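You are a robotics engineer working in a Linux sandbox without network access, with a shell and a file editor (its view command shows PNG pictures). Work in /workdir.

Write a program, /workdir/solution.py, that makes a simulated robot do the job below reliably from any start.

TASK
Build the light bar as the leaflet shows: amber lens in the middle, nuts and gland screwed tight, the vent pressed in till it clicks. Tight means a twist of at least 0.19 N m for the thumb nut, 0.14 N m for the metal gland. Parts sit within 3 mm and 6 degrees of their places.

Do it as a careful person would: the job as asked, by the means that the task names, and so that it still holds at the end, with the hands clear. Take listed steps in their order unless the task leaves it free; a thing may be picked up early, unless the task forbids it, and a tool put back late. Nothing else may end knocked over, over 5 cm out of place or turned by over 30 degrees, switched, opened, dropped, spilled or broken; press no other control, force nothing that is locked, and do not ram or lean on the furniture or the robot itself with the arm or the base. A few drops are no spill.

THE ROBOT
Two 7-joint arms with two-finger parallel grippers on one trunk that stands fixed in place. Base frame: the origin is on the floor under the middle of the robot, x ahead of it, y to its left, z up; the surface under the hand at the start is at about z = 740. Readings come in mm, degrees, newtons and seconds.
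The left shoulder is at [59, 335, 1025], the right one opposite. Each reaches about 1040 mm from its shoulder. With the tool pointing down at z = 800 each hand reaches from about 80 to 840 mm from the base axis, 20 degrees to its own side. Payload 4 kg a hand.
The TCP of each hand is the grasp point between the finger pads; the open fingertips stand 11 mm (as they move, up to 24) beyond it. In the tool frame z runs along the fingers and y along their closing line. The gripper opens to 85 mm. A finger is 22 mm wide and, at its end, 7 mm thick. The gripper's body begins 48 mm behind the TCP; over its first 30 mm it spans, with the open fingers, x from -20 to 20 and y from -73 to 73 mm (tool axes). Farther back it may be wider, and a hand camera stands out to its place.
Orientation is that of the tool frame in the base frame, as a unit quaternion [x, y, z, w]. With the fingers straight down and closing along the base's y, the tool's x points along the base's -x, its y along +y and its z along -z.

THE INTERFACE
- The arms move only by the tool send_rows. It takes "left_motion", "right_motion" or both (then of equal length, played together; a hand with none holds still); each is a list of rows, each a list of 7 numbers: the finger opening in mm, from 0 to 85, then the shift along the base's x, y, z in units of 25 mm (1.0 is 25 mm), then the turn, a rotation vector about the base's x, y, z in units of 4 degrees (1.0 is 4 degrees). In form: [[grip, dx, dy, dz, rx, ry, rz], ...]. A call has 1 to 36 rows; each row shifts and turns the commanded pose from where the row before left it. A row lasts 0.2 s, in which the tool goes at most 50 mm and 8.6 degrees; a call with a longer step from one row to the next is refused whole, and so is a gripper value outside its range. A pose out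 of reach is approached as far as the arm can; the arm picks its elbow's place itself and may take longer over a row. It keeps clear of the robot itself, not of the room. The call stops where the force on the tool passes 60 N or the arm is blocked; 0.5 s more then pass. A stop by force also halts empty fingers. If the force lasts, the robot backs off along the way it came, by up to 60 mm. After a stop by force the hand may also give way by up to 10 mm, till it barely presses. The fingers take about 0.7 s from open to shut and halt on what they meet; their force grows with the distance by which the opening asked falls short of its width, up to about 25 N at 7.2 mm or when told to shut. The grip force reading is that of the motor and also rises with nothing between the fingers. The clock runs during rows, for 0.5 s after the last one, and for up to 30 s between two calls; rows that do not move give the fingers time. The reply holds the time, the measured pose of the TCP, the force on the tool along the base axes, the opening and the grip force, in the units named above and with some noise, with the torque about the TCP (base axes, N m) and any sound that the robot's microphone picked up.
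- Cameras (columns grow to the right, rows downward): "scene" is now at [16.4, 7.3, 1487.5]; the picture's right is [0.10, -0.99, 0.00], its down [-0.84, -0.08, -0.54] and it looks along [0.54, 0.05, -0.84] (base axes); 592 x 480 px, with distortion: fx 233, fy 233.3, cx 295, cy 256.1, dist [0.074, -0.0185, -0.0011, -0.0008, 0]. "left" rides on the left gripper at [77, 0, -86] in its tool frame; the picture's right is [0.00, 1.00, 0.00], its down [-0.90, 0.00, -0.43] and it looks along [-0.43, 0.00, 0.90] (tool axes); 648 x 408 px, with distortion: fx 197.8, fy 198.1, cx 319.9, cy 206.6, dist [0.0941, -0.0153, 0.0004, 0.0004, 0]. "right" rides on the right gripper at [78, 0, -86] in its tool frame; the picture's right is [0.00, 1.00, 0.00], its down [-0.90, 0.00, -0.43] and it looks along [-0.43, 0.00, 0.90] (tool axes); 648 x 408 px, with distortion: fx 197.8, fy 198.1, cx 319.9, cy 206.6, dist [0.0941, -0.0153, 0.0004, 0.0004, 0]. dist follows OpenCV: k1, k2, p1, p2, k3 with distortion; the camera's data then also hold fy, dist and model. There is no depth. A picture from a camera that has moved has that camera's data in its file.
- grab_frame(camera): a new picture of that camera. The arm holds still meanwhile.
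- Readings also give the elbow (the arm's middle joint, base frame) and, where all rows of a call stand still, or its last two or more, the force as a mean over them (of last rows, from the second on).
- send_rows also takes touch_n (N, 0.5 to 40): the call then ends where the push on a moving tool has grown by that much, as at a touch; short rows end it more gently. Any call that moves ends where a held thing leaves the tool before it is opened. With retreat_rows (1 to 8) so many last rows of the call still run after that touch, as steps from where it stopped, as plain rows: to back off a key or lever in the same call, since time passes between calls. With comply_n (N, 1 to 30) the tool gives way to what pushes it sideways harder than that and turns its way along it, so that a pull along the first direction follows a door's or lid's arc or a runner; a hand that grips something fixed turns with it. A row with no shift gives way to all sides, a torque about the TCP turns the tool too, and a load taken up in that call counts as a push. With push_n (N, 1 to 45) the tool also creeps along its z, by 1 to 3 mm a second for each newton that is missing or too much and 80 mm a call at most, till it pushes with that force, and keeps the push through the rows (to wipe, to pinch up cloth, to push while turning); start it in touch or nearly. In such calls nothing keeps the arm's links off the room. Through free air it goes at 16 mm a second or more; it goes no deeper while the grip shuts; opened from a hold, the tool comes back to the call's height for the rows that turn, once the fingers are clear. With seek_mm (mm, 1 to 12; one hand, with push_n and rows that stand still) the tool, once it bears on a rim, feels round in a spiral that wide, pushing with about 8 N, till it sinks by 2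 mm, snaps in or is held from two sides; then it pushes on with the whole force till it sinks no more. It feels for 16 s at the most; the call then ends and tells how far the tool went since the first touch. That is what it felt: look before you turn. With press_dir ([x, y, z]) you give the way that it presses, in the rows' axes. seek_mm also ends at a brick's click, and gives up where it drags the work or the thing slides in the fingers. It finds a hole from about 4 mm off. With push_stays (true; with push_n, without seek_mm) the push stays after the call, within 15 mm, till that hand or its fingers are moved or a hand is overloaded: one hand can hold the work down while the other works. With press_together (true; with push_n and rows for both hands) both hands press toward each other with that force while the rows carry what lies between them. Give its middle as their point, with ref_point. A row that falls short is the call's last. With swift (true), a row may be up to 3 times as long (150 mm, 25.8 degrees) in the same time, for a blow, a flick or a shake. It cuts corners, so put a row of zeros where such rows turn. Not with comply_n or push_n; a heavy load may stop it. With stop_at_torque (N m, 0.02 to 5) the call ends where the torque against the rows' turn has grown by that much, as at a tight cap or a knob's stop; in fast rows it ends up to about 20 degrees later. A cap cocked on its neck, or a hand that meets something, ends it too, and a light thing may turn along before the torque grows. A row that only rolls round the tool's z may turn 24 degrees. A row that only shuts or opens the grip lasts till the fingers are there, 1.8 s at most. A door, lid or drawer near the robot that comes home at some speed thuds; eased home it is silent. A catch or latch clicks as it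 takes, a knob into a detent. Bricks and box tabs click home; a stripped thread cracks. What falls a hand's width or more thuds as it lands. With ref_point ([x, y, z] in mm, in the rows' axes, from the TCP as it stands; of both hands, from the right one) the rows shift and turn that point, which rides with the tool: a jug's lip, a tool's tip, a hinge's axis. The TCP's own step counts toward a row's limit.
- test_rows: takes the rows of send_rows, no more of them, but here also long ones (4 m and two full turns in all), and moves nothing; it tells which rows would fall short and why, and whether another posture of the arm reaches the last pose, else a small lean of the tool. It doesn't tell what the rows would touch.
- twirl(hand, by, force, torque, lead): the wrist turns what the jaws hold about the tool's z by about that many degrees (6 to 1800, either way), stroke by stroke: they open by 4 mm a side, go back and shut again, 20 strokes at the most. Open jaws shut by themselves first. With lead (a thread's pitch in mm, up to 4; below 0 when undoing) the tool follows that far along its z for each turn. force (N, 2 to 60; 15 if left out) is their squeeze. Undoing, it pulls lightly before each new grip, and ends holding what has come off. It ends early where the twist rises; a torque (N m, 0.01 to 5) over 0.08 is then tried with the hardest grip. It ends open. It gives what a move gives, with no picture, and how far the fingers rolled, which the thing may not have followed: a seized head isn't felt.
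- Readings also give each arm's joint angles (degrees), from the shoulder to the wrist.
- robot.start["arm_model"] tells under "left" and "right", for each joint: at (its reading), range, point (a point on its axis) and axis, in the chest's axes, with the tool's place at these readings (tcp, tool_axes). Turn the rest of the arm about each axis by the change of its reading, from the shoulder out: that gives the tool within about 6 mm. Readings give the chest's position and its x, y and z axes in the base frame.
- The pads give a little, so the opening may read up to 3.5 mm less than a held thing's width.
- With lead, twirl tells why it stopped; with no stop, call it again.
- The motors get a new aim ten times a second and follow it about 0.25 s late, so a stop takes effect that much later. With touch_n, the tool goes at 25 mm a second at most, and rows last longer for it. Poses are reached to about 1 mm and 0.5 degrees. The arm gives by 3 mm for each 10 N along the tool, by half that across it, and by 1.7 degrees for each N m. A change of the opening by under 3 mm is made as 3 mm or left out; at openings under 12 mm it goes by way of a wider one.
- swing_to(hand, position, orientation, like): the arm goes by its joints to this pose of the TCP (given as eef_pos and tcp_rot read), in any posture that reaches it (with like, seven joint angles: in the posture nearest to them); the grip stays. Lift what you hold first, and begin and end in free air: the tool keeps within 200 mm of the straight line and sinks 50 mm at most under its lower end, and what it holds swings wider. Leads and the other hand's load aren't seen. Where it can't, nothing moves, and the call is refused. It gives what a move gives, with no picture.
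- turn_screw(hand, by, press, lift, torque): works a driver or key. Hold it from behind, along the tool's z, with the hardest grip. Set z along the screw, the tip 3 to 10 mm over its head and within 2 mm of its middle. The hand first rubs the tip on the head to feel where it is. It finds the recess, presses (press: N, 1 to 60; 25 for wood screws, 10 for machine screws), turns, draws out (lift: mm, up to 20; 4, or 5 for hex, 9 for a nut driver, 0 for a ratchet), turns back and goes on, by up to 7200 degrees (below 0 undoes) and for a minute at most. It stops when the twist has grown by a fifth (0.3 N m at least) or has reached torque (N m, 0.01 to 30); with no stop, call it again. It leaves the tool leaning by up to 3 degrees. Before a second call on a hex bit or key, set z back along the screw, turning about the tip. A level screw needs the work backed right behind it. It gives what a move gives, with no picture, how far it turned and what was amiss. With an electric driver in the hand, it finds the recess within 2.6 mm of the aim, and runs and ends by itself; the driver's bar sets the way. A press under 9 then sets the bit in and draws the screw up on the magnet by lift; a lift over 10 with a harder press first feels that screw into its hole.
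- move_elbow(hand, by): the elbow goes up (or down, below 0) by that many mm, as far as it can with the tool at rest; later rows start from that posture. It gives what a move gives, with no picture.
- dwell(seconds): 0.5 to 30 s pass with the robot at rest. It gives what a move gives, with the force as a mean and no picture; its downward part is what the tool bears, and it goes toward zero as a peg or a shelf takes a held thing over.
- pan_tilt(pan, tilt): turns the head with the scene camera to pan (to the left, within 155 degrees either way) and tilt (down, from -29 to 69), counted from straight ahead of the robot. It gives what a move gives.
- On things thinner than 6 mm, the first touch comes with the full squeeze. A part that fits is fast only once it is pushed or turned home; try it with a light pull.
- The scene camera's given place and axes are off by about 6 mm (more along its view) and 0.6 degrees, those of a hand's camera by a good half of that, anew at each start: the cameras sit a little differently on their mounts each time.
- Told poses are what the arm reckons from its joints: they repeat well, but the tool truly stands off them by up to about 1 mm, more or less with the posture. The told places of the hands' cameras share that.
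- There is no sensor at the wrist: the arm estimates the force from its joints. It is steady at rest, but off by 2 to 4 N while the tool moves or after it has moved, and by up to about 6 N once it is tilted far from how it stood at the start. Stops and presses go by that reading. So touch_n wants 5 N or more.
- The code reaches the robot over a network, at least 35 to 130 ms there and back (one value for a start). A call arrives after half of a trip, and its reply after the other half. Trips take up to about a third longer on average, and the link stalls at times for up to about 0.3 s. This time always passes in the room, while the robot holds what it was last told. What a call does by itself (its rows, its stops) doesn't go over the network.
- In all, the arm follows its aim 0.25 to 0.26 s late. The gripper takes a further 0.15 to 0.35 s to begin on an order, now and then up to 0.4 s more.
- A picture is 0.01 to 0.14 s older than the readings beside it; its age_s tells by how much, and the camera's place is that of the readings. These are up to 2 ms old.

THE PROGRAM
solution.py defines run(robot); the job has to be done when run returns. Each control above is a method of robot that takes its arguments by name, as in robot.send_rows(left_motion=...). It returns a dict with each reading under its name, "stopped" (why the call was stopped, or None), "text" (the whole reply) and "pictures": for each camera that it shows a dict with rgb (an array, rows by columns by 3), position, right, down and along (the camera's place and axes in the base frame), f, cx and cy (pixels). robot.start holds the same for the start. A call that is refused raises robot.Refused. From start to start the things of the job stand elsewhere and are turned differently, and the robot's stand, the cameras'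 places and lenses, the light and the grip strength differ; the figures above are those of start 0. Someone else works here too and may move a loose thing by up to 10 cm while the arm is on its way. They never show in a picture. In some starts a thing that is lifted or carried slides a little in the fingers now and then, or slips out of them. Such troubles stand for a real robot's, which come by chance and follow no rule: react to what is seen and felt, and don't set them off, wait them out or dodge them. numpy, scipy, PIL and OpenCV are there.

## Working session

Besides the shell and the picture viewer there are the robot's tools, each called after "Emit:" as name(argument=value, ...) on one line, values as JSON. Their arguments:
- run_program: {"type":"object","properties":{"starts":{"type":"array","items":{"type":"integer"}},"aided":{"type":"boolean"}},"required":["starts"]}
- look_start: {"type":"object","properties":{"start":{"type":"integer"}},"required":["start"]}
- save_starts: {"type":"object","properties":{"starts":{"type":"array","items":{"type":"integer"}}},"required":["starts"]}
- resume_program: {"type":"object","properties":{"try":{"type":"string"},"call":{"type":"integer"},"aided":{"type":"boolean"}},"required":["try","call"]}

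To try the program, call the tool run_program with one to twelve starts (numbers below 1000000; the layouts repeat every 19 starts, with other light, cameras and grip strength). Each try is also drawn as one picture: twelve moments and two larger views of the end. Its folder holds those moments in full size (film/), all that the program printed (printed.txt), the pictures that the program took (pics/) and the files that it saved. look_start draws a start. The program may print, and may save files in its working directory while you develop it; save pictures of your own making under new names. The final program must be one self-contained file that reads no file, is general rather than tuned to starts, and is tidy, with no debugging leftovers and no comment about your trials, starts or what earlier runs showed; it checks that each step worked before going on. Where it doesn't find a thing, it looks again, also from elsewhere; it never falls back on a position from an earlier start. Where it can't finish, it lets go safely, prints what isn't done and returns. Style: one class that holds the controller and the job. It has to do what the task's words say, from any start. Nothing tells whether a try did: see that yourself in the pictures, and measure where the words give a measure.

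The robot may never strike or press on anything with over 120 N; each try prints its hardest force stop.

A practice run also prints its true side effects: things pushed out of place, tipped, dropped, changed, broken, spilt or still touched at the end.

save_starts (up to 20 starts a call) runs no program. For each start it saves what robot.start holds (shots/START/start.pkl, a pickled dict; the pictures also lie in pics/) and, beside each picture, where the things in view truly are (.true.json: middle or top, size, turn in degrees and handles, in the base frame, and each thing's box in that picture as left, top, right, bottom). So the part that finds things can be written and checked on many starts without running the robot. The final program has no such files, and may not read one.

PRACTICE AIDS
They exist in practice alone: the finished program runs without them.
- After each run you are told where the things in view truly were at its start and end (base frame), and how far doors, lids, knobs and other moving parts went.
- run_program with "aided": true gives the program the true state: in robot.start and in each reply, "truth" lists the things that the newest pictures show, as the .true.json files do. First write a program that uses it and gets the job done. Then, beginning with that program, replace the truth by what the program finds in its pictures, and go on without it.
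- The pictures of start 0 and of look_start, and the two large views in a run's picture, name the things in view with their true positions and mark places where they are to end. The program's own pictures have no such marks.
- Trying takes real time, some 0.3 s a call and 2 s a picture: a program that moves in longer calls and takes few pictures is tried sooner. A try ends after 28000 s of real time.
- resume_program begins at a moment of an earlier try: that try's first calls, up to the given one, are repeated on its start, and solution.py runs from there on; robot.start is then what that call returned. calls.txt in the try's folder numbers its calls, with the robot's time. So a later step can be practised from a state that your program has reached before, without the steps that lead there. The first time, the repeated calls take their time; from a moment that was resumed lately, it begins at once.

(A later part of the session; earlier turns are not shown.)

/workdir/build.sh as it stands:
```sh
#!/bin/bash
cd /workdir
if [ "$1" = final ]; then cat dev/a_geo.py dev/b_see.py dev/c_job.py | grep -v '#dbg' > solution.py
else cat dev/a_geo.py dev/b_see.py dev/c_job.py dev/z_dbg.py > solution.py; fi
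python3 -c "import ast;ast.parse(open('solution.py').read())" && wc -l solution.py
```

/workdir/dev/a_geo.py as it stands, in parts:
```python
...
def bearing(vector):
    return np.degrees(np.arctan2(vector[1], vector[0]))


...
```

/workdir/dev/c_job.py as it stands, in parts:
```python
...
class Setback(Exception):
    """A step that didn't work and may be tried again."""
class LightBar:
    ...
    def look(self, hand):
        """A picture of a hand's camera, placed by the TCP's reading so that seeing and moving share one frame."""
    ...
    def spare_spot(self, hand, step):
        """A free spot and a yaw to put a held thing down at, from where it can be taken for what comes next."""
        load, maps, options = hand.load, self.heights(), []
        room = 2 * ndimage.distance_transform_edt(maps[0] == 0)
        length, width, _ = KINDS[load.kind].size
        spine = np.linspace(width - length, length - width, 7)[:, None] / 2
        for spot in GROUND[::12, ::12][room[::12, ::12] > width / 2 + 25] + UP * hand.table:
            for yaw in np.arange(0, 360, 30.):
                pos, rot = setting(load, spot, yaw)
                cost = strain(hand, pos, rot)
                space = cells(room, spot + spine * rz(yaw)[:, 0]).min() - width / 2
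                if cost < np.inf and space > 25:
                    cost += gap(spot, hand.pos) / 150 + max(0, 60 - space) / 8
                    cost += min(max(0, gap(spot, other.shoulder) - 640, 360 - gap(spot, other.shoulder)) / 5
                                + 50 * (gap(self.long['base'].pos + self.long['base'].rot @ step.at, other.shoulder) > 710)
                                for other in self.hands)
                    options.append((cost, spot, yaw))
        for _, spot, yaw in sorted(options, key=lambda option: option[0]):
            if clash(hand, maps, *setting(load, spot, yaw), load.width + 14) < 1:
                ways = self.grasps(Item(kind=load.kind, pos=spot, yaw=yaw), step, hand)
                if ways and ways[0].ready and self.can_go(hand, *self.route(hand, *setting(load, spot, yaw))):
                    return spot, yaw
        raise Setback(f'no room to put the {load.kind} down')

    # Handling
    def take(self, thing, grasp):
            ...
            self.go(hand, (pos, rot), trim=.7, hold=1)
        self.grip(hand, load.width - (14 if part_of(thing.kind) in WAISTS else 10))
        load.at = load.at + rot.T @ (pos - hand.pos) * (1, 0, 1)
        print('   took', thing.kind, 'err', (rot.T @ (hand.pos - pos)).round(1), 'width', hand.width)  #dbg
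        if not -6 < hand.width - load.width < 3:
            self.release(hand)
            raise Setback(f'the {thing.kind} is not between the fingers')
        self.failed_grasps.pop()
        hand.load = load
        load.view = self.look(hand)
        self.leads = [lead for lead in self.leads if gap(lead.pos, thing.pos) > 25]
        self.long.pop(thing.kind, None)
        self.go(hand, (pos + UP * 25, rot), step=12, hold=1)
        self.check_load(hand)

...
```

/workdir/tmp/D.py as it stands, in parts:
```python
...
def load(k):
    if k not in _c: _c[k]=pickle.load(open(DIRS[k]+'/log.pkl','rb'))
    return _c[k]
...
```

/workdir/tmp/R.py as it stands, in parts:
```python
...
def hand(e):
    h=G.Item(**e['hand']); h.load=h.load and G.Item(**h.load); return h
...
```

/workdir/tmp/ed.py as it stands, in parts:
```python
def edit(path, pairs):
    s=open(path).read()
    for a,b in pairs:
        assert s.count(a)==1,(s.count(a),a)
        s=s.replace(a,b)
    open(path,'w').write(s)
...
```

```bash
cd /workdir && cat dev/a_geo.py dev/b_see.py
```

```text
import contextlib
import itertools
from types import SimpleNamespace as Item

import cv2
import numpy as np
from scipy import ndimage
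from scipy.optimize import least_squares
from scipy.spatial.transform import Rotation

UP = np.array([0., 0., 1.])
FLAT = np.array([1., 1., 0.])
CAMERA_AT = np.array([77., 0., -86.])
WRIST_AT = np.array([0., 0., -309.5])
UPPER_ARM, FOREARM = 421., 315.
SHOULDERS = {'left': np.array([59., 335., 1025.]), 'right': np.array([59., -335., 1025.])}


def spin(vector):
    return Rotation.from_rotvec(np.radians(vector)).as_matrix()


def rz(degrees):
    return spin(UP * degrees)


def angles(matrix):
    return np.degrees(Rotation.from_matrix(matrix).as_rotvec())


def wrap(angle, period=360.):
    return (angle + period / 2) % period - period / 2


def bearing(vector):
    return np.degrees(np.arctan2(vector[1], vector[0]))


def gap(a, b):
    return np.hypot(a[0] - b[0], a[1] - b[1])


def tool(yaw, lean=0., tilt=0.):
    """Fingers down, camera on the side that yaw points to. lean swings the fingers toward that side, tilt across it."""
    return rz(yaw) @ np.diag([1., -1., -1.]) @ spin([0, lean, 0]) @ spin([tilt, 0, 0])


def heading(rot):
    return bearing(np.cross(UP, rot[:, 1]))


def tip_reach(opening):
    """How far the fingertips stand beyond the TCP."""
    return np.sqrt(57.15 ** 2 - (opening / 2 - 5) ** 2) - 32.3


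def camera_axes(picture):
    u, _, vt = np.linalg.svd(np.array([picture['right'], picture['down'], picture['along']]))
    return u @ vt


def project(view, points):
    local = (np.asarray(points, float) - view.pos) @ view.rot.T
    depth = np.maximum(local[..., 2], 1e-3)
    x, y = local[..., 0] / depth, local[..., 1] / depth
    r2 = x * x + y * y
    k1, k2, p1, p2, k3 = view.dist
    gain = 1 + r2 * (k1 + r2 * (k2 + r2 * k3))
    pixels = np.stack([view.f * (x * gain + 2 * p1 * x * y + p2 * (r2 + 2 * x * x)) + view.cx,
                       view.fy * (y * gain + p1 * (r2 + 2 * y * y) + 2 * p2 * x * y) + view.cy], -1)
    pixels[(depth < 1) | (r2 > 3.6)] = -1e4
    return pixels


def remount(view, error):
    """The view as seen from a camera that is shifted and turned on its mount."""
    return Item(**{**vars(view), 'pos': view.pos + view.rot.T @ error[:3], 'rot': spin(error[3:6]).T @ view.rot})


def blot(view, corners):
    """The pixels that a convex body covers."""
    mask = np.zeros(view.rgb.shape[:2], np.uint8)
    pixels = project(view, np.linspace(corners[:, None], corners[None], 13).reshape(-1, 3))
    cv2.fillConvexPoly(mask, cv2.convexHull(pixels[pixels[:, 0] > -1e3].astype(np.int32)), 1)
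    return cv2.dilate(mask, np.ones((5, 5), np.uint8)) > 0


def finger_mask(view, hand):
    """The pixels that the gripper covers."""
    half, tip = hand.width / 2, tip_reach(hand.width)
    links = [[(11, half, tip), (11, half + 8, tip), (11, half, tip - 38), (11, half + 8, tip - 38)],
             [(11, half + 12, tip - 33), (13, half + 31, tip - 46), (13, half + 31, tip - 56), (20, half + 2, tip - 42)],
             [(20, half + 2, tip - 42), (20, half + 13, tip - 42), (20, 7, -66), (20, 22, -66)],
             [(13, half + 31, tip - 46), (13, half + 15, tip - 46), (13, 40, -72), (13, 70, -72), (13, 76, -50)],
             [(22, 0, -52), (22, 24, -52), (30, 0, -68), (30, 30, -68)]]
    bodies = [np.array([(a * x, side * y, z) for x, y, z in link for a in (1, -1)]) for link in links for side in (1, -1)]
    return np.any([blot(view, hand.pos + corners @ hand.rot.T) for corners in bodies], 0)


def ring(radius, z, tint, at=(0, 0), wall=0):
    """A round edge. tint weighs the colours so that they rise outward; wall is 1 where a wall hangs from its outside."""
    phase = np.linspace(0, 2 * np.pi, max(20, int(radius * 3)), endpoint=False)
    out = np.c_[np.cos(phase), np.sin(phase), 0 * phase]
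    return Item(points=np.array([*at, z]) + radius * out, normals=out, tint=tint, wall=wall)


def frame(length, width, z, tint, corner=3., step=2., wall=0, at=(0, 0)):
    """A rectangular edge, like ring."""
    points, normals = [], []
    for axis, (half, side) in enumerate(((length / 2, width / 2), (width / 2, length / 2))):
        along = np.linspace(corner - side, side - corner, max(3, int(2 * (side - corner) / step)))
        for sign in (1, -1):
            out = np.eye(3)[axis] * sign
            points.append(np.array([*at, z]) + half * out + along[:, None] * np.eye(3)[1 - axis])
            normals.append(np.tile(out, (len(along), 1)))
    return Item(points=np.vstack(points), normals=np.vstack(normals), tint=tint, wall=wall)


def find_edges(view, edge, pos, rot, reach):
    """Looks across a model edge for the colour step that belongs to it."""
    points, normals = edge.points @ rot.T + pos, edge.normals @ rot.T
    pixels = project(view, points)
    along = project(view, points + .1 * np.cross(rot[:, 2], normals)) - pixels
    across = along[:, ::-1] * [1, -1] / (np.linalg.norm(along, axis=1, keepdims=True) + 1e-12)
    across *= np.sign(np.sum((project(view, points + .1 * normals) - pixels) * across, 1))[:, None]
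    steps = np.arange(-reach - 2, reach + 2.01, .25)
    where = (pixels[:, None] + across[:, None] * steps[None, :, None]).astype(np.float32)
    colours = cv2.remap(view.rgb, where[..., 0], where[..., 1], cv2.INTER_CUBIC, borderMode=cv2.BORDER_REPLICATE)
    slopes = ndimage.gaussian_filter1d(colours, 3., axis=1, order=1, mode='nearest') * 4
    slope = np.linalg.norm(slopes, axis=2) / 1.7 if edge.tint is None else slopes @ np.array(edge.tint, float)
    best = np.argmax(slope[:, 8:-8], 1) + 8
    before, peak, after = (slope[np.arange(len(best)), best + k] for k in (-1, 0, 1))
    shift = steps[best] + .125 * np.clip((before - after) / np.minimum(before - 2 * peak + after, -1e-9), -2, 2)
    size = np.array(view.rgb.shape[1::-1])
    spot = np.clip(pixels, 0, size - 1).astype(int)
    seen = np.all((pixels > 5) & (pixels < size - 6), 1) & ~view.hidden[spot[:, 1], spot[:, 0]]
    seen &= np.sum((view.pos - points) * normals, 1) * edge.wall < 6
    good = seen & (peak > 3) & (peak >= np.maximum(before, after))
    return Item(view=view, points=edge.points[good], pixels=(pixels + across * shift[:, None])[good],
                across=across[good], tried=seen.sum())


def misfit(found, pos, rot, view=None):
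    return np.sum((project(view or found.view, found.points @ rot.T + pos) - found.pixels) * found.across, 1)


def fit(view, model, pos, rot, slack, reaches=(4, 2, 1.5)):
    """Fits a model's edges to a view. slack: how far it may stand from pos and rot, along and about its own axes."""
    slack, pos, x = np.maximum(slack, .01), np.array(pos, float), np.zeros(6)

    def pose(x):
        return pos + rot @ x[:3], rot @ spin(x[3:])

    def errors(x):
        place = pose(x)
        return np.concatenate([misfit(edge, *place) for edge in found])

    def softened(x):
        error = errors(x) / scale
        return np.r_[scale * np.sign(error) * np.sqrt(np.log1p(error ** 2)), x / slack]

    for reach in reaches:
        found, scale = [find_edges(view, edge, *pose(x), reach) for edge in model], max(.5, reach / 4)
        x = least_squares(softened, x, x_scale=np.minimum(slack, 1), max_nfev=25, xtol=1e-4, ftol=1e-4).x
    hits = np.sum(np.abs(errors(x)) < .8)
    pos, rot = pose(x)
    return Item(pos=pos, rot=rot, yaw=bearing(rot[:, 0]), found=found, hits=hits,
                share=hits / max(1, sum(edge.tried for edge in found)))


def disc(size):
    return cv2.getStructuringElement(cv2.MORPH_ELLIPSE, (size, size))


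def sample(view, points):
    """The colours that a view shows at a grid of points, and where it shows any."""
    where = project(view, points).astype(np.float32)
    return (cv2.remap(view.rgb, where[..., 0], where[..., 1], cv2.INTER_LINEAR),
            cv2.remap((~view.hidden).astype(np.uint8), where[..., 0], where[..., 1], cv2.INTER_NEAREST) > 0)


def rectify(view, middle, half, res):
    """The picture as it lies on the level plane through middle; rows run along x and columns along y."""
    x, y = (np.arange(-int(h / res), int(h / res) + 1) * res for h in half)
    points = np.asarray(middle) + np.stack(np.broadcast_arrays(x[:, None], y[None], 0.), -1)
    return *sample(view, points), points


TAN = np.array([170., 157., 131.])
RED, BLUE, WARM, LIGHT = np.array([[1., -1, 0], [0, 0, 1], [1, 0, -1], [.6, .6, .6]])
STUDS = [(a * 124.85, b * 28.) for a in (1, -1) for b in (1, -1)]
GLAND_HOLE, VENT_HOLE = (146.7, 20.1), (146.7, -21.9)


def tones(image):
    """Brightness, blueness and greenness against the table's colour."""
    r, g, b = np.moveaxis(np.log((image + 5) / (TAN + 5)), -1, 0)
    return (r + g + b) / 3, b - r, g - (r + b) / 2


def balance(view, level):
    """Takes the camera's cast and exposure out of a picture by the table, the warmest wide area in it."""
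    image, valid, _ = rectify(view, (620, 0, level), (220, 620), 6)
    pixels = image[valid]
    if len(pixels) < 100:
        return
    _, blue, green = tones(pixels)
    plain = np.abs(green - np.percentile(green, 50, method='nearest')) < .12
    cast = np.percentile(blue[plain], 20, method='nearest')
    for _ in range(4):
        table = plain & (np.abs(blue - cast) < .08)
        cast = np.percentile(blue[table], 50, method='nearest')
    view.rgb = (view.rgb * TAN / np.median(pixels[table], 0)).astype(np.float32)


def classes(image, res):
    light, blue, green = tones(image)
    grey, warm = (blue > .12) & (blue < .5), (blue < -.3) & (green > .03)
    white, dark, lemon = grey & (light > .12), grey & (light < -.5), green > .3 - blue / 12
    span = cv2.morphologyEx(light, cv2.MORPH_GRADIENT, np.ones((2 * int(2.5 / res) + 1,) * 2))
    return dict(table=(np.abs(blue) < .11) & (light + 2 * blue < .33) & (light > -.6), busy=span > .25, grey=grey,
                white=white, pale=grey & (light > -.03), dim=grey & (light < -.25), metal=grey & ~dark, blue=blue > .55, warm=warm,
                yellow=warm & lemon & (blue < -.6), amber=warm & ~lemon & (blue < -.9), red=(blue < -.3) & (green < -.1))


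# size: length, width and height of the face that is looked for. period: its symmetry in degrees, 0 if round.
# looks: (colour, least share, most share) in a band so many mm inside the outline. edges: the model to fit.
KINDS = dict(
    base=Item(size=(345.6, 85.2, 23.5), period=360, share=.55, looks={(4, 50): [('metal', .75, 1)], (-24, -8): [('metal', 0, .4)]},
              edges=[frame(345.6, 85.2, 23.5, WARM, 3, 5, 1), ring(7.85, 23.5, LIGHT, GLAND_HOLE),
                     ring(5.55, 23.5, LIGHT, VENT_HOLE)]),
    gasket=Item(size=(281.7, 84., 4.), period=180, share=.6, looks={(2, 15): [('red', .6, 1)]},
                edges=[frame(281.7, 84., 4, -RED, 8, 4, 1), frame(193.2, 49.4, 4, RED, 3, 4, -1)]
                + [ring(3.05, 4, RED, at) for at in STUDS]),
    hood=Item(size=(281.7, 84., 5.), period=180, share=.6, looks={(1, 8): [('dim', .6, 1)], (22, 50): [('dim', 0, .5)]},
              edges=[frame(281.7, 84., 5, LIGHT, 8, 4, 1)] + [ring(3.1, 5, LIGHT, at) for at in STUDS]),
    driver=Item(size=(35.6, 26.6, 22.), period=180, share=.7, looks={(5, 20): [('white', .45, 1)], (-3, 5): [('blue', .15, 1)]},
                edges=[frame(31.3, 20.3, 22.4, (-1, 0, 0), 2, 1.5), frame(35.6, 26.6, 22, WARM, 3, 2, 1)]),
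    module=Item(size=(38.1, 38.1, 9.2), period=180, share=.7, looks={(2, 20): [('white', .45, .88), ('warm', .025, .25)]},
                edges=[frame(38.1, 38.1, 9.2, -BLUE, 4, 2, 1), ring(9.9, 9.2, BLUE), ring(1.9, 9.2, BLUE, (14, 14)),
                       ring(1.9, 9.2, BLUE, (-14, -14))]),
    cup=Item(size=(38., 38., 24.8), period=0, share=.42,
             looks={(2, 20): [('grey', .72, 1), ('busy', .55, 1), ('white', 0, .48), ('warm', 0, .04), ('blue', 0, .02)]},
             edges=[ring(17., 24.8, LIGHT), ring(7.4, 1.5, LIGHT), ring(19., 24., WARM)]),
    flood=Item(size=(38., 38., 14.3), period=0, share=.7, looks={(3, 20): [('pale', .85, 1), ('busy', 0, .2)], (-12, -4): [('white', 0, .3)]},
               edges=[ring(19., 14.3, -BLUE, wall=1)]),
    amber=Item(size=(38., 38., 14.3), period=0, share=.7, looks={(2, 20): [('amber', .22, 1), ('warm', .4, 1), ('grey', 0, .15)]},
               edges=[ring(19., 14.3, -WARM, wall=1)]),
    nut=Item(size=(24., 24., 18.8), period=0, share=.62, looks={(2, 12): [('dim', .85, 1)], (5, 12): [('busy', 0, .3)], (-12, -4): [('dim', 0, .35)]},
             edges=[ring(12.3, 17.8, LIGHT, wall=1)]),
    vent=Item(size=(18., 18., 20.), period=0, share=.8, looks={(2, 9): [('yellow', .6, 1)]}, edges=[ring(9., 20., -WARM, wall=1)]),
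    gland=Item(size=(28., 28., 18.), period=0, share=.7, edges=[ring(4.35, 32., LIGHT)],
               looks={(3, 14): [('metal', .15, 1), ('dim', 0, .35), ('warm', 0, .1)], (6, 14): [('busy', .6, 1)],
                      (-14, -7): [('grey', 0, .12)]}))
# Parts that have fallen over. tilt: how far. then: the pose that they are turned into next.
# bodies: (shade, rings as radius and distance from the middle of the head) to draw them by, the hindmost first.
FALLEN = {
    'tipped cup': Item(size=(44., 38., 18.5), period=360, share=.6, tilt=59, then='cup',
                       looks={(9, 22): [('grey', .6, 1), ('busy', .6, 1), ('dim', 0, .36), ('warm', 0, .06), ('blue', 0, .04)],
                              (3, 9): [('grey', .26, .75)], (-12, -4): [('grey', 0, .25)]},
                       bodies=[(60, [(7, -21.4), (7, -6)]), (150, [(13, -8), (16.3, 5.4)]), (255, [(16.3, 5.4)])]),
    'lying nut': Item(size=(28., 24., 12.), period=360, share=.77, tilt=90, then='nut',
                      looks={(5, 14): [('grey', .65, 1), ('dim', .45, 1)], (-12, -5): [('grey', 0, .3)]},
                      bodies=[(60, [(6, -13.2), (6, -5.6)]), (255, [(12, -5.6), (12, 5.6)])]),
    'upturned nut': Item(size=(24., 24., 12.), period=0, share=.88, tilt=180, then='lying nut',
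                         looks={(1, 4): [('dim', .55, 1)], (5, 12): [('grey', .7, 1), ('busy', .5, 1)], (-12, -5): [('grey', 0, .3)]},
                         bodies=[(255, [(12, -5.6), (12, 5.6)]), (100, [(6.5, -13.2)]), (255, [(3, -13.2)])]),
    'lying vent': Item(size=(28., 18., 9.), period=360, share=.68, tilt=90, then='vent', looks={(7, 14): [('yellow', .6, 1)]},
                       bodies=[(60, [(4.5, -13.7), (4.5, -6.2)]), (255, [(9, -6.2), (9, 6.2)])]),
    'lying gland': Item(size=(32., 28., 18.), period=360, share=.7, tilt=90, then='gland', looks={})}
KINDS.update(FALLEN)
# How high the middle of a part's head is above the table.
HEADS = {'cup': 19.4, 'tipped cup': 18.5, 'nut': 13.2, 'lying nut': 12., 'upturned nut': 5.6, 'vent': 13.7, 'lying vent': 9.,
         'gland': 16., 'lying gland': 12.}
# A gland on its side, x toward its dome: (weight, x from, x to, |y| from, |y| to) for brightness and for blueness.
LYING = ([(-1.3, -5.5, -3, 7, 12), (.65, -9.5, -6.5, 7, 12), (.65, -2, 2, 7, 12), (.5, 10, 14, 0, 7), (-.5, -15, -11, 0, 12)],
         [(4, -10, 12, 0, 6.5), (-2, -10, 12, 8, 12), (-1, 18, 21, 0, 7), (-1, -21, -18, 0, 7)])


def part_of(kind):
    return kind.split()[-1]


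def outside(kind, x, y):
    """How far points of a thing's own frame lie outside its outline."""
    length, width, _ = KINDS[kind].size
    return np.maximum(abs(x) - length / 2, abs(y) - width / 2) if length > 100 else np.hypot(x, y) - length / 2


def beyond(thing, points):
    """How far points lie outside the outline of a thing."""
    local = (points - thing.pos) @ rz(thing.yaw)
    length, width, _ = KINDS[thing.kind].size
    if KINDS[thing.kind].period:
        return np.maximum(abs(local[..., 0]) - length / 2, abs(local[..., 1]) - width / 2)
    return np.hypot(local[..., 0], local[..., 1]) - length / 2


def scan(view, kind, middle, half):
    """The places round middle, on its level, whose colours match a kind of thing; alone tells how free each stands."""
    spec = KINDS[kind]
    long = spec.size[0] > 100
    res = 4. if long else 2. if half > 150 else 1.25
    image, valid, points = rectify(view, middle + UP * spec.size[2], (half, half), res)
    masks = classes(image, res)
    reach = int((np.hypot(*spec.size[:2]) / 2 + 25) / res)
    x, y = np.mgrid[-reach:reach + 1, -reach:reach + 1] * res
    best, yaws, alone = np.zeros((3, *valid.shape))
    for yaw in np.arange(0, 180, 3) if long else [0.]:
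        c, s = np.cos(np.radians(yaw)), np.sin(np.radians(yaw))
        depth, score = -outside(kind, c * x + s * y, c * y - s * x), np.ones(valid.shape)
        for (start, end), colours in {**spec.looks, (-13, -5): [('table', .2, 1)]}.items():
            band = np.float32((depth >= start) & (depth <= end))
            seen, *hits = (cv2.filter2D(np.float32(mask), -1, band / band.sum(), borderType=cv2.BORDER_CONSTANT)
                           for mask in [valid] + [valid & masks[colour[0]] for colour in colours])
            score *= seen > (.6 if long or start < 0 else .9)
            for hit, (_, least, most) in zip(hits, colours):
                share = hit / np.maximum(seen, .01)
                score *= (share > least - .001) * (share < most + .001) * (1 + share * (least > 0))
        better = score > best
        best[better], yaws[better], alone[better] = score[better], yaw, share[better]
    finds = []
    while best.max() > 0:
        peak = np.unravel_index(best.argmax(), best.shape)
        near = np.linalg.norm(points - points[peak], axis=2) < spec.size[0] * .8
        spot = points[near & (best > best[peak] * .98)].mean(0)
        finds.append(Item(kind=kind, pos=spot - UP * spec.size[2], yaw=yaws[peak], alone=alone[peak]))
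        best[near] = 0
    return finds


def measure_lying(view, middle):
    """The pose of a gland that lies on its side."""
    image, _, points = rectify(view, middle + UP * 18, (30, 30), .6)
    channels = [np.float32(np.clip(tone, -.6, .4)) for tone in tones(image)[:2]]
    x, y = np.mgrid[-36:37, -36:37] * .6
    poses = []
    for yaw in np.arange(0, 360, 4.):
        c, s = np.cos(np.radians(yaw)), np.sin(np.radians(yaw))
        along, across, score = c * x + s * y, abs(c * y - s * x), 0
        for channel, boxes in zip(channels, LYING):
            for weight, start, end, inner, outer in boxes:
                box = np.float32((along >= start) & (along <= end) & (across >= inner) & (across <= outer))
                score = score + weight * cv2.filter2D(channel, -1, box / box.sum())
        peak = np.unravel_index(score.argmax(), score.shape)
        poses.append(Item(kind='lying gland', pos=points[peak] - UP * 18, yaw=yaw, share=score[peak]))
    return max(poses, key=lambda pose: pose.share)


def grain(image, least):
    """Which way the colours change in a picture, as complex numbers that don't tell up from down."""
    down, right = np.gradient(ndimage.gaussian_filter(np.log(image + 25), (1, 1, 0)), axis=(0, 1))
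    change = np.sum((down + 1j * right) ** 2, 2)
    return change / (abs(change) + least)


def measure_fallen(view, thing):
    """The pose of a part that has fallen over, from how a drawing of it matches the picture's edges and colours."""
    spec, head = KINDS[thing.kind], thing.pos + UP * HEADS[thing.kind]
    image, _, points = rectify(view, head, (45, 45), .6)
    masks, seen, poses = classes(image, .6), grain(image, .006), []
    body = np.float32(masks['yellow'] if part_of(thing.kind) == 'vent' else ~masks['table'])
    for yaw in np.arange(0, spec.period or 1, 5.):
        drawing = np.zeros((101, 101), np.uint8)
        for shade, rings in spec.bodies:
            rays = head - view.pos + np.vstack([ring(*each, None).points for each in rings]) @ (rz(yaw) @ spin([0, spec.tilt, 0])).T
            flat = view.pos - head + rays * (head[2] - view.pos[2]) / rays[:, 2:]
            cv2.fillConvexPoly(drawing, cv2.convexHull(np.int32((flat[:, 1::-1] / .6 + 50) * 16)), shade, cv2.LINE_AA, 4)
        lines, inner = grain(np.float32(drawing)[..., None], .03), np.uint8(drawing > 30)
        outer = cv2.dilate(inner, disc(13)) - inner
        score = (sum(cv2.filter2D(half(seen), -1, half(lines)) for half in (np.real, np.imag)) / abs(lines).sum()
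                 + cv2.filter2D(body, -1, inner / inner.sum() - outer / outer.sum()) / 2)
        score *= np.linalg.norm(points - head, axis=2) < 18
        peak = np.unravel_index(score.argmax(), score.shape)
        poses.append(Item(kind=thing.kind, pos=points[peak] - head + thing.pos, yaw=yaw, share=score[peak]))
    return max(poses, key=lambda pose: pose.share)


def measure(view, thing):
    """The pose of an upright thing that was seen roughly; share tells how much of its edges is there."""
    spec = KINDS[thing.kind]
    if spec.size[0] > 100:
        yaws, reaches = thing.yaw + np.arange(0, spec.period, 180), (9, 4, 2, 1.5)
    else:
        yaws, reaches = thing.yaw + np.arange(0, 180 if spec.period == 180 else 1, 22.5), (4, 2.5, 1.5)
    slack = (6, 6, 8 if thing.kind == 'gasket' else 0, 0, 0, 15 * bool(spec.period))
    best = max((fit(view, spec.edges, thing.pos, rz(yaw), slack, reaches) for yaw in yaws), key=lambda each: each.share)
    return Item(kind=thing.kind, **vars(best))


def measure_gland(view, thing):
    """The pose of the gland, which stands if its dark bore shows from above, and else lies."""
    standing = measure(view, Item(kind='gland', pos=thing.pos, yaw=0.))
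    bore = sample(view, standing.pos + np.array([[(x, y, 32) for x in (-1.5, 0, 1.5)] for y in (-1.5, 0, 1.5)]))[0]
    if standing.share > .7 and tones(bore)[0].max() < -.5:
        gland = standing
    else:
        gland = measure_lying(view, measure_lying(view, thing.pos).pos)
    x, y = np.mgrid[-32:33, -32:33]
    image, valid = sample(view, gland.pos + np.stack([x, y, 14 + 0 * x], -1) @ rz(gland.yaw).T)
    radius = np.hypot(np.maximum(abs(x) - 4, 0), y)
    alone = (classes(image, 1.)['table'] & valid)[(radius > 19) & (radius < 27)].mean() > .8
    gland.share *= alone and np.percentile(tones(image)[0][radius < 10], 75) > -.35
    return gland


def measured(view, finds):
    """The poses of those finds that are what they seemed to be."""
    things = [(measure_gland if find.kind == 'gland' else measure_fallen if find.kind in FALLEN else measure)(view, find)
              for find in finds]
    return [thing for thing in things if thing.share > KINDS[thing.kind].share]


def contours(view, load, face, drop):
    """The grain over the face of a held thing."""
    points = view.tool_pos + (load.at + face @ load.rot.T) @ view.tool_rot.T - UP * drop
    image, valid = sample(Item(**{**vars(view), 'hidden': view.fingers}), points)
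    return grain(image, .003) * ndimage.binary_erosion(valid, iterations=2)


def slippage(view, load):
    """How far a held thing has slid down since the picture that was taken when it was gripped."""
    length, width, top = KINDS[load.kind].size
    x, y = np.mgrid[-length / 2 - 3:length / 2 + 3:.8, -width / 2 - 3:width / 2 + 3:.8]
    face = np.stack([x, y, top + 0 * x], -1)
    gripped = contours(load.view, load, face, 0).conj() * (beyond(Item(kind=load.kind, pos=np.zeros(3), yaw=0.), face) < 2)
    drop = max(np.arange(0, 16, .5), key=lambda drop: np.sum(gripped * contours(view, load, face, drop)).real
               * (1.15 if abs(drop - load.drop) < 1.6 else 1))
    return drop if drop > 1.2 else 0.
```

```bash
cd /workdir && cat dev/z_dbg.py dev/z_drop.py; cat tmp/ed.py; cat tmp/sum.sh; cat tmp/st.py; cat tmp/R.py; ls runs | tail -30
```

```text
import pickle, sys, traceback
np.set_printoptions(suppress=True, linewidth=200, precision=2, legacy='1.25')
LOG = []
import builtins, io
TEXT = io.StringIO()
def print(*a, **k): builtins.print(*a, **{**k, 'file': TEXT})
def keep(self, hand, view, rgb):
    f = sys._getframe(2); tag = f.f_code.co_name
    if tag == 'peer': tag = f.f_back.f_code.co_name
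    if tag == 'overlook': tag = f.f_back.f_back.f_code.co_name
    if tag == 'take': tag += ':held' if hand.load else ':hover'
    print(f'   [{len(LOG)} {tag}]', end='')
    LOG.append(dict(tag=tag, kind=self.todo[0].kind if self.todo else '', step=self.todo[0].at if self.todo else None, cam=hand.name,
                    view={**vars(view), 'rgb': rgb, 'hidden': None, 'fingers': None},
                    hand={**vars(hand), 'load': hand.load and {k: v for k, v in vars(hand.load).items() if k != 'view'}}, clock=self.clock,
                    base=(lambda b: b and (b.pos, b.yaw))(self.long.get('base')), truth=self.reply.get('truth')))
LightBar.keep = keep
def final(self):
    try:
        h = self.hands[1]; b = self.long['base']
        if not h.load and not self.todo:
            self.robot.pan_tilt(pan=150, tilt=-20); self.robot.grab_frame(camera='scene'); self.park(self.hands[0]); self.robot.grab_frame(camera='left')
            self.peer(h, b.pos + b.rot @ [156, 0, 0], 210, b.yaw, (45, 35, 25))
            print('FINAL', round(self.clock), [(t['name'][-6:], t['centre'], t['tilt']) for t in self.reply.get('truth') or [] if 'gland' in t['name'] or 'vent' in t['name']])
            self.robot.pan_tilt(pan=-25, tilt=57)
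    except Exception as e: print(e)
LightBar.final = final
def run(robot):
    try:
        job = LightBar(robot)
        if ONLY: job.todo = [s for s in job.todo if s.kind in ONLY]
        job.run()
    except Exception: print(traceback.format_exc())
    finally:
        pickle.dump(LOG, open('log.pkl', 'wb')); open('dev.txt', 'w').write(TEXT.getvalue())
        builtins.print(TEXT.getvalue().count('Setback:'), 'setbacks;', TEXT.getvalue().strip().split('\n')[-1][-100:])
ONLY = ()

def run(robot):
    rng = np.random.default_rng(int(robot.start['left_eef_pos'][0] * 10))
    try:
        job = LightBar(robot)
        all(job.attempt(action, hand) for action in (job.park, job.calibrate) for hand in job.hands); job.attempt(job.find_base)
        robot.pan_tilt(pan=150, tilt=-20); robot.grab_frame(camera='scene')
        one = {s.kind: s for s in job.todo}
        job.todo = [one[k] for k in KINDS_TO_DROP]
        def trial(step, drop):
            hand = job.fetch(step)
            print('FETCHED', step.kind, round(job.clock), [(t['centre'], t['tilt']) for t in job.reply.get('truth') or [] if 'centre' in t and gap(t['centre'], hand.pos) < 25])
            if not drop or step.kind == 'gasket':
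                job.set_aside(hand, step); return
            spot, yaw = job.spare_spot(hand, step)
            pos, rot = setting(hand.load, spot, yaw)
            rot = tool(heading(rot), rng.uniform(10, 35), rng.uniform(-25, 25))
            job.go(hand, *job.route(hand, pos * FLAT + UP * (hand.table + 95), rot), hold=1)
            job.grip(hand, hand.load.width + 10); hand.load = None
            job.leads = [l for l in job.leads if l.kind != step.kind]; job.remember(hand.pos)
            print('DROP', step.kind, spot.round())
        while job.todo:
            step = job.todo[0]
            print('STEP', step.kind, round(job.clock))
            ok = job.attempt(trial, step, len(job.todo) > 1 and job.todo[1] is step)
            if not ok: print('Not done', step.kind)
            job.todo.pop(0)
    except Exception: print(traceback.format_exc())
    finally:
        pickle.dump(LOG, open('log.pkl', 'wb')); open('dev.txt', 'w').write(TEXT.getvalue())
KINDS_TO_DROP = ['cup'] * 3 + ['nut'] * 4 + ['vent'] * 3 + ['gland'] + ['gasket'] * 2
def edit(path, pairs):
    s=open(path).read()
    for a,b in pairs:
        assert s.count(a)==1,(s.count(a),a)
        s=s.replace(a,b)
    open(path,'w').write(s)
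def between(path,a,b):
    s=open(path).read(); i=s.index(a); return s[i:s.index(b,i)] if b else s[i:]
A,B,C='/workdir/dev/a_geo.py','/workdir/dev/b_see.py','/workdir/dev/c_job.py'
#!/bin/bash
# usage: sum.sh RUNNO
for d in $(ls -d /workdir/runs/$1_start* | sort -t t -k3 -n); do echo "== $(basename $d)"; awk '/^STEP/{k=$2} /drop/{ if ($0 !~ /drop 0.0 .* drop 0.0/) print "  "k, $0} /seat \(/{ if ($0 !~ /seat \(0, 0\)/) print "  "k,$0} /heard|FINAL|unflip |Error|Not done|short \[/{print "  "k,$0} /Setback:/{sub(/.*Setback:/,"!"); print "  "k, $0}' $d/dev.txt | tr -s ' ' | cut -c1-${2:-130} | uniq -c | sed 's/^ *1 //' ; done
import re,glob,sys,collections,numpy as np
S=collections.defaultdict(list); C=collections.defaultdict(list); N=collections.defaultdict(list)
for f in sum((glob.glob(f'/workdir/runs/{r}_start*/dev.txt') for r in sys.argv[1:]),[]):
    k=None; last=None
    for l in open(f):
        if l.startswith('STEP'): k=l.split()[1]
        m=re.search(r'seat \((.*?)\) (\S+) ',l)
        if m:
            if last is not None: N[k].append(last)
            last=float(m[2])
        m=re.search(r'confirm \[(.*?)\] (\S+) change (\S+)',l)
        if m: S[k].append(last); C[k].append((float(m[2]),float(m[3]))); last=None
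for k in S:
    c=np.array(C[k]); p=lambda a:np.round(np.percentile(a,[0,5,50,95,100]),2)
    print(k,len(S[k]),'h',p(S[k]),'share',p(c[:,0]),'chg',p(c[:,1]),'miss',N[k])
import pickle,glob,sys,types,numpy as np,cv2
from D import mont
np.set_printoptions(suppress=True, linewidth=200, precision=2, legacy='1.25')
G=types.ModuleType('G'); exec(''.join(open('/workdir/dev/'+f).read() for f in('a_geo.py','b_see.py','c_job.py')),G.__dict__)
def log(n): return pickle.load(open(glob.glob(f'/workdir/runs/{n}*')[0]+'/log.pkl','rb'))
def hand(e):
    h=G.Item(**e['hand']); h.load=h.load and G.Item(**h.load); return h
def view(e,load=False):
    v=G.Item(**e['view']); v.rgb=v.rgb.astype(np.float32); h=hand(e)
    if not hasattr(v,'tool_pos'):
        v.pos=v.pos-np.array([-.19,-.88,-.56] if h.name=='left' else [-.68,.98,-.13]); v.tool_pos,v.tool_rot=h.pos,h.rot
    v.hidden=v.fingers=G.finger_mask(v,h); G.balance(v,h.table); return v
def L_(n): return pickle.load(open(f'/workdir/runs/{n}/log.pkl','rb'))
def strip(L,idx,mid,half,res,out='/workdir/tmp/a.png',n=8):
    ims=[]
    for i in idx:
        v=view(L[i]); img,valid,p=G.rectify(v,np.array(mid,float),half,res)
        if valid.mean()<.6: continue
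        im=np.ascontiguousarray(np.clip(img*valid[...,None],0,255)[::-1,::-1,::-1]).astype(np.uint8)
        cv2.putText(im,f"{i} {L[i]['tag'][:8]} {L[i]['kind']}",(3,12),0,.4,(0,255,0),1); ims.append(im)
    while len(ims)%n: ims.append(0*ims[0])
    cv2.imwrite(out,np.vstack([np.hstack(ims[j:j+n]) for j in range(0,len(ims),n)]))
035_start6
035_start8
036_start1
036_start10
036_start12
036_start14
036_start17
036_start18
036_start2
036_start3
036_start5
036_start6
036_start8
036_start9
037_start0
037_start11
037_start13
037_start15
037_start16
037_start19
037_start20
037_start21
037_start4
037_start7
038_start17
038_start18
038_start2
038_start22
038_start25
038_start8
```

```bash
cd /workdir/tmp && python3 - <<'E'
from ed import *
edit(C,[
('''        """A free spot and a yaw to put a held thing down at, from where it can be taken for what comes next."""''',
 '''        """A free spot and a yaw from where the held thing can be taken for what comes next; else those that it came from."""'''),
('''        raise Setback(f'no room to put the {load.kind} down')
''','''        return load.origin
'''),
('''        hand.load = load
        load.view = self.look(hand)
''','''        hand.load, load.origin = load, (thing.pos, bearing(rot @ load.rot[:, 0]))
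        load.view = self.look(hand)
'''),
])
E
cd /workdir && sed -i 's/confirm \\\[(.\*?)\\\] (\\S+) change (\\S+)/confirm \\[(.*?)\\] (\\S+)/; s/(float(m\[2\]),float(m\[3\]))/(float(m[2]),0)/' tmp/st.py && grep -n confirm tmp/st.py; ./build.sh; cp -r dev dev_039
```

```text
11:        m=re.search(r'confirm \[(.*?)\] (\S+)',l)
1162 solution.py
```

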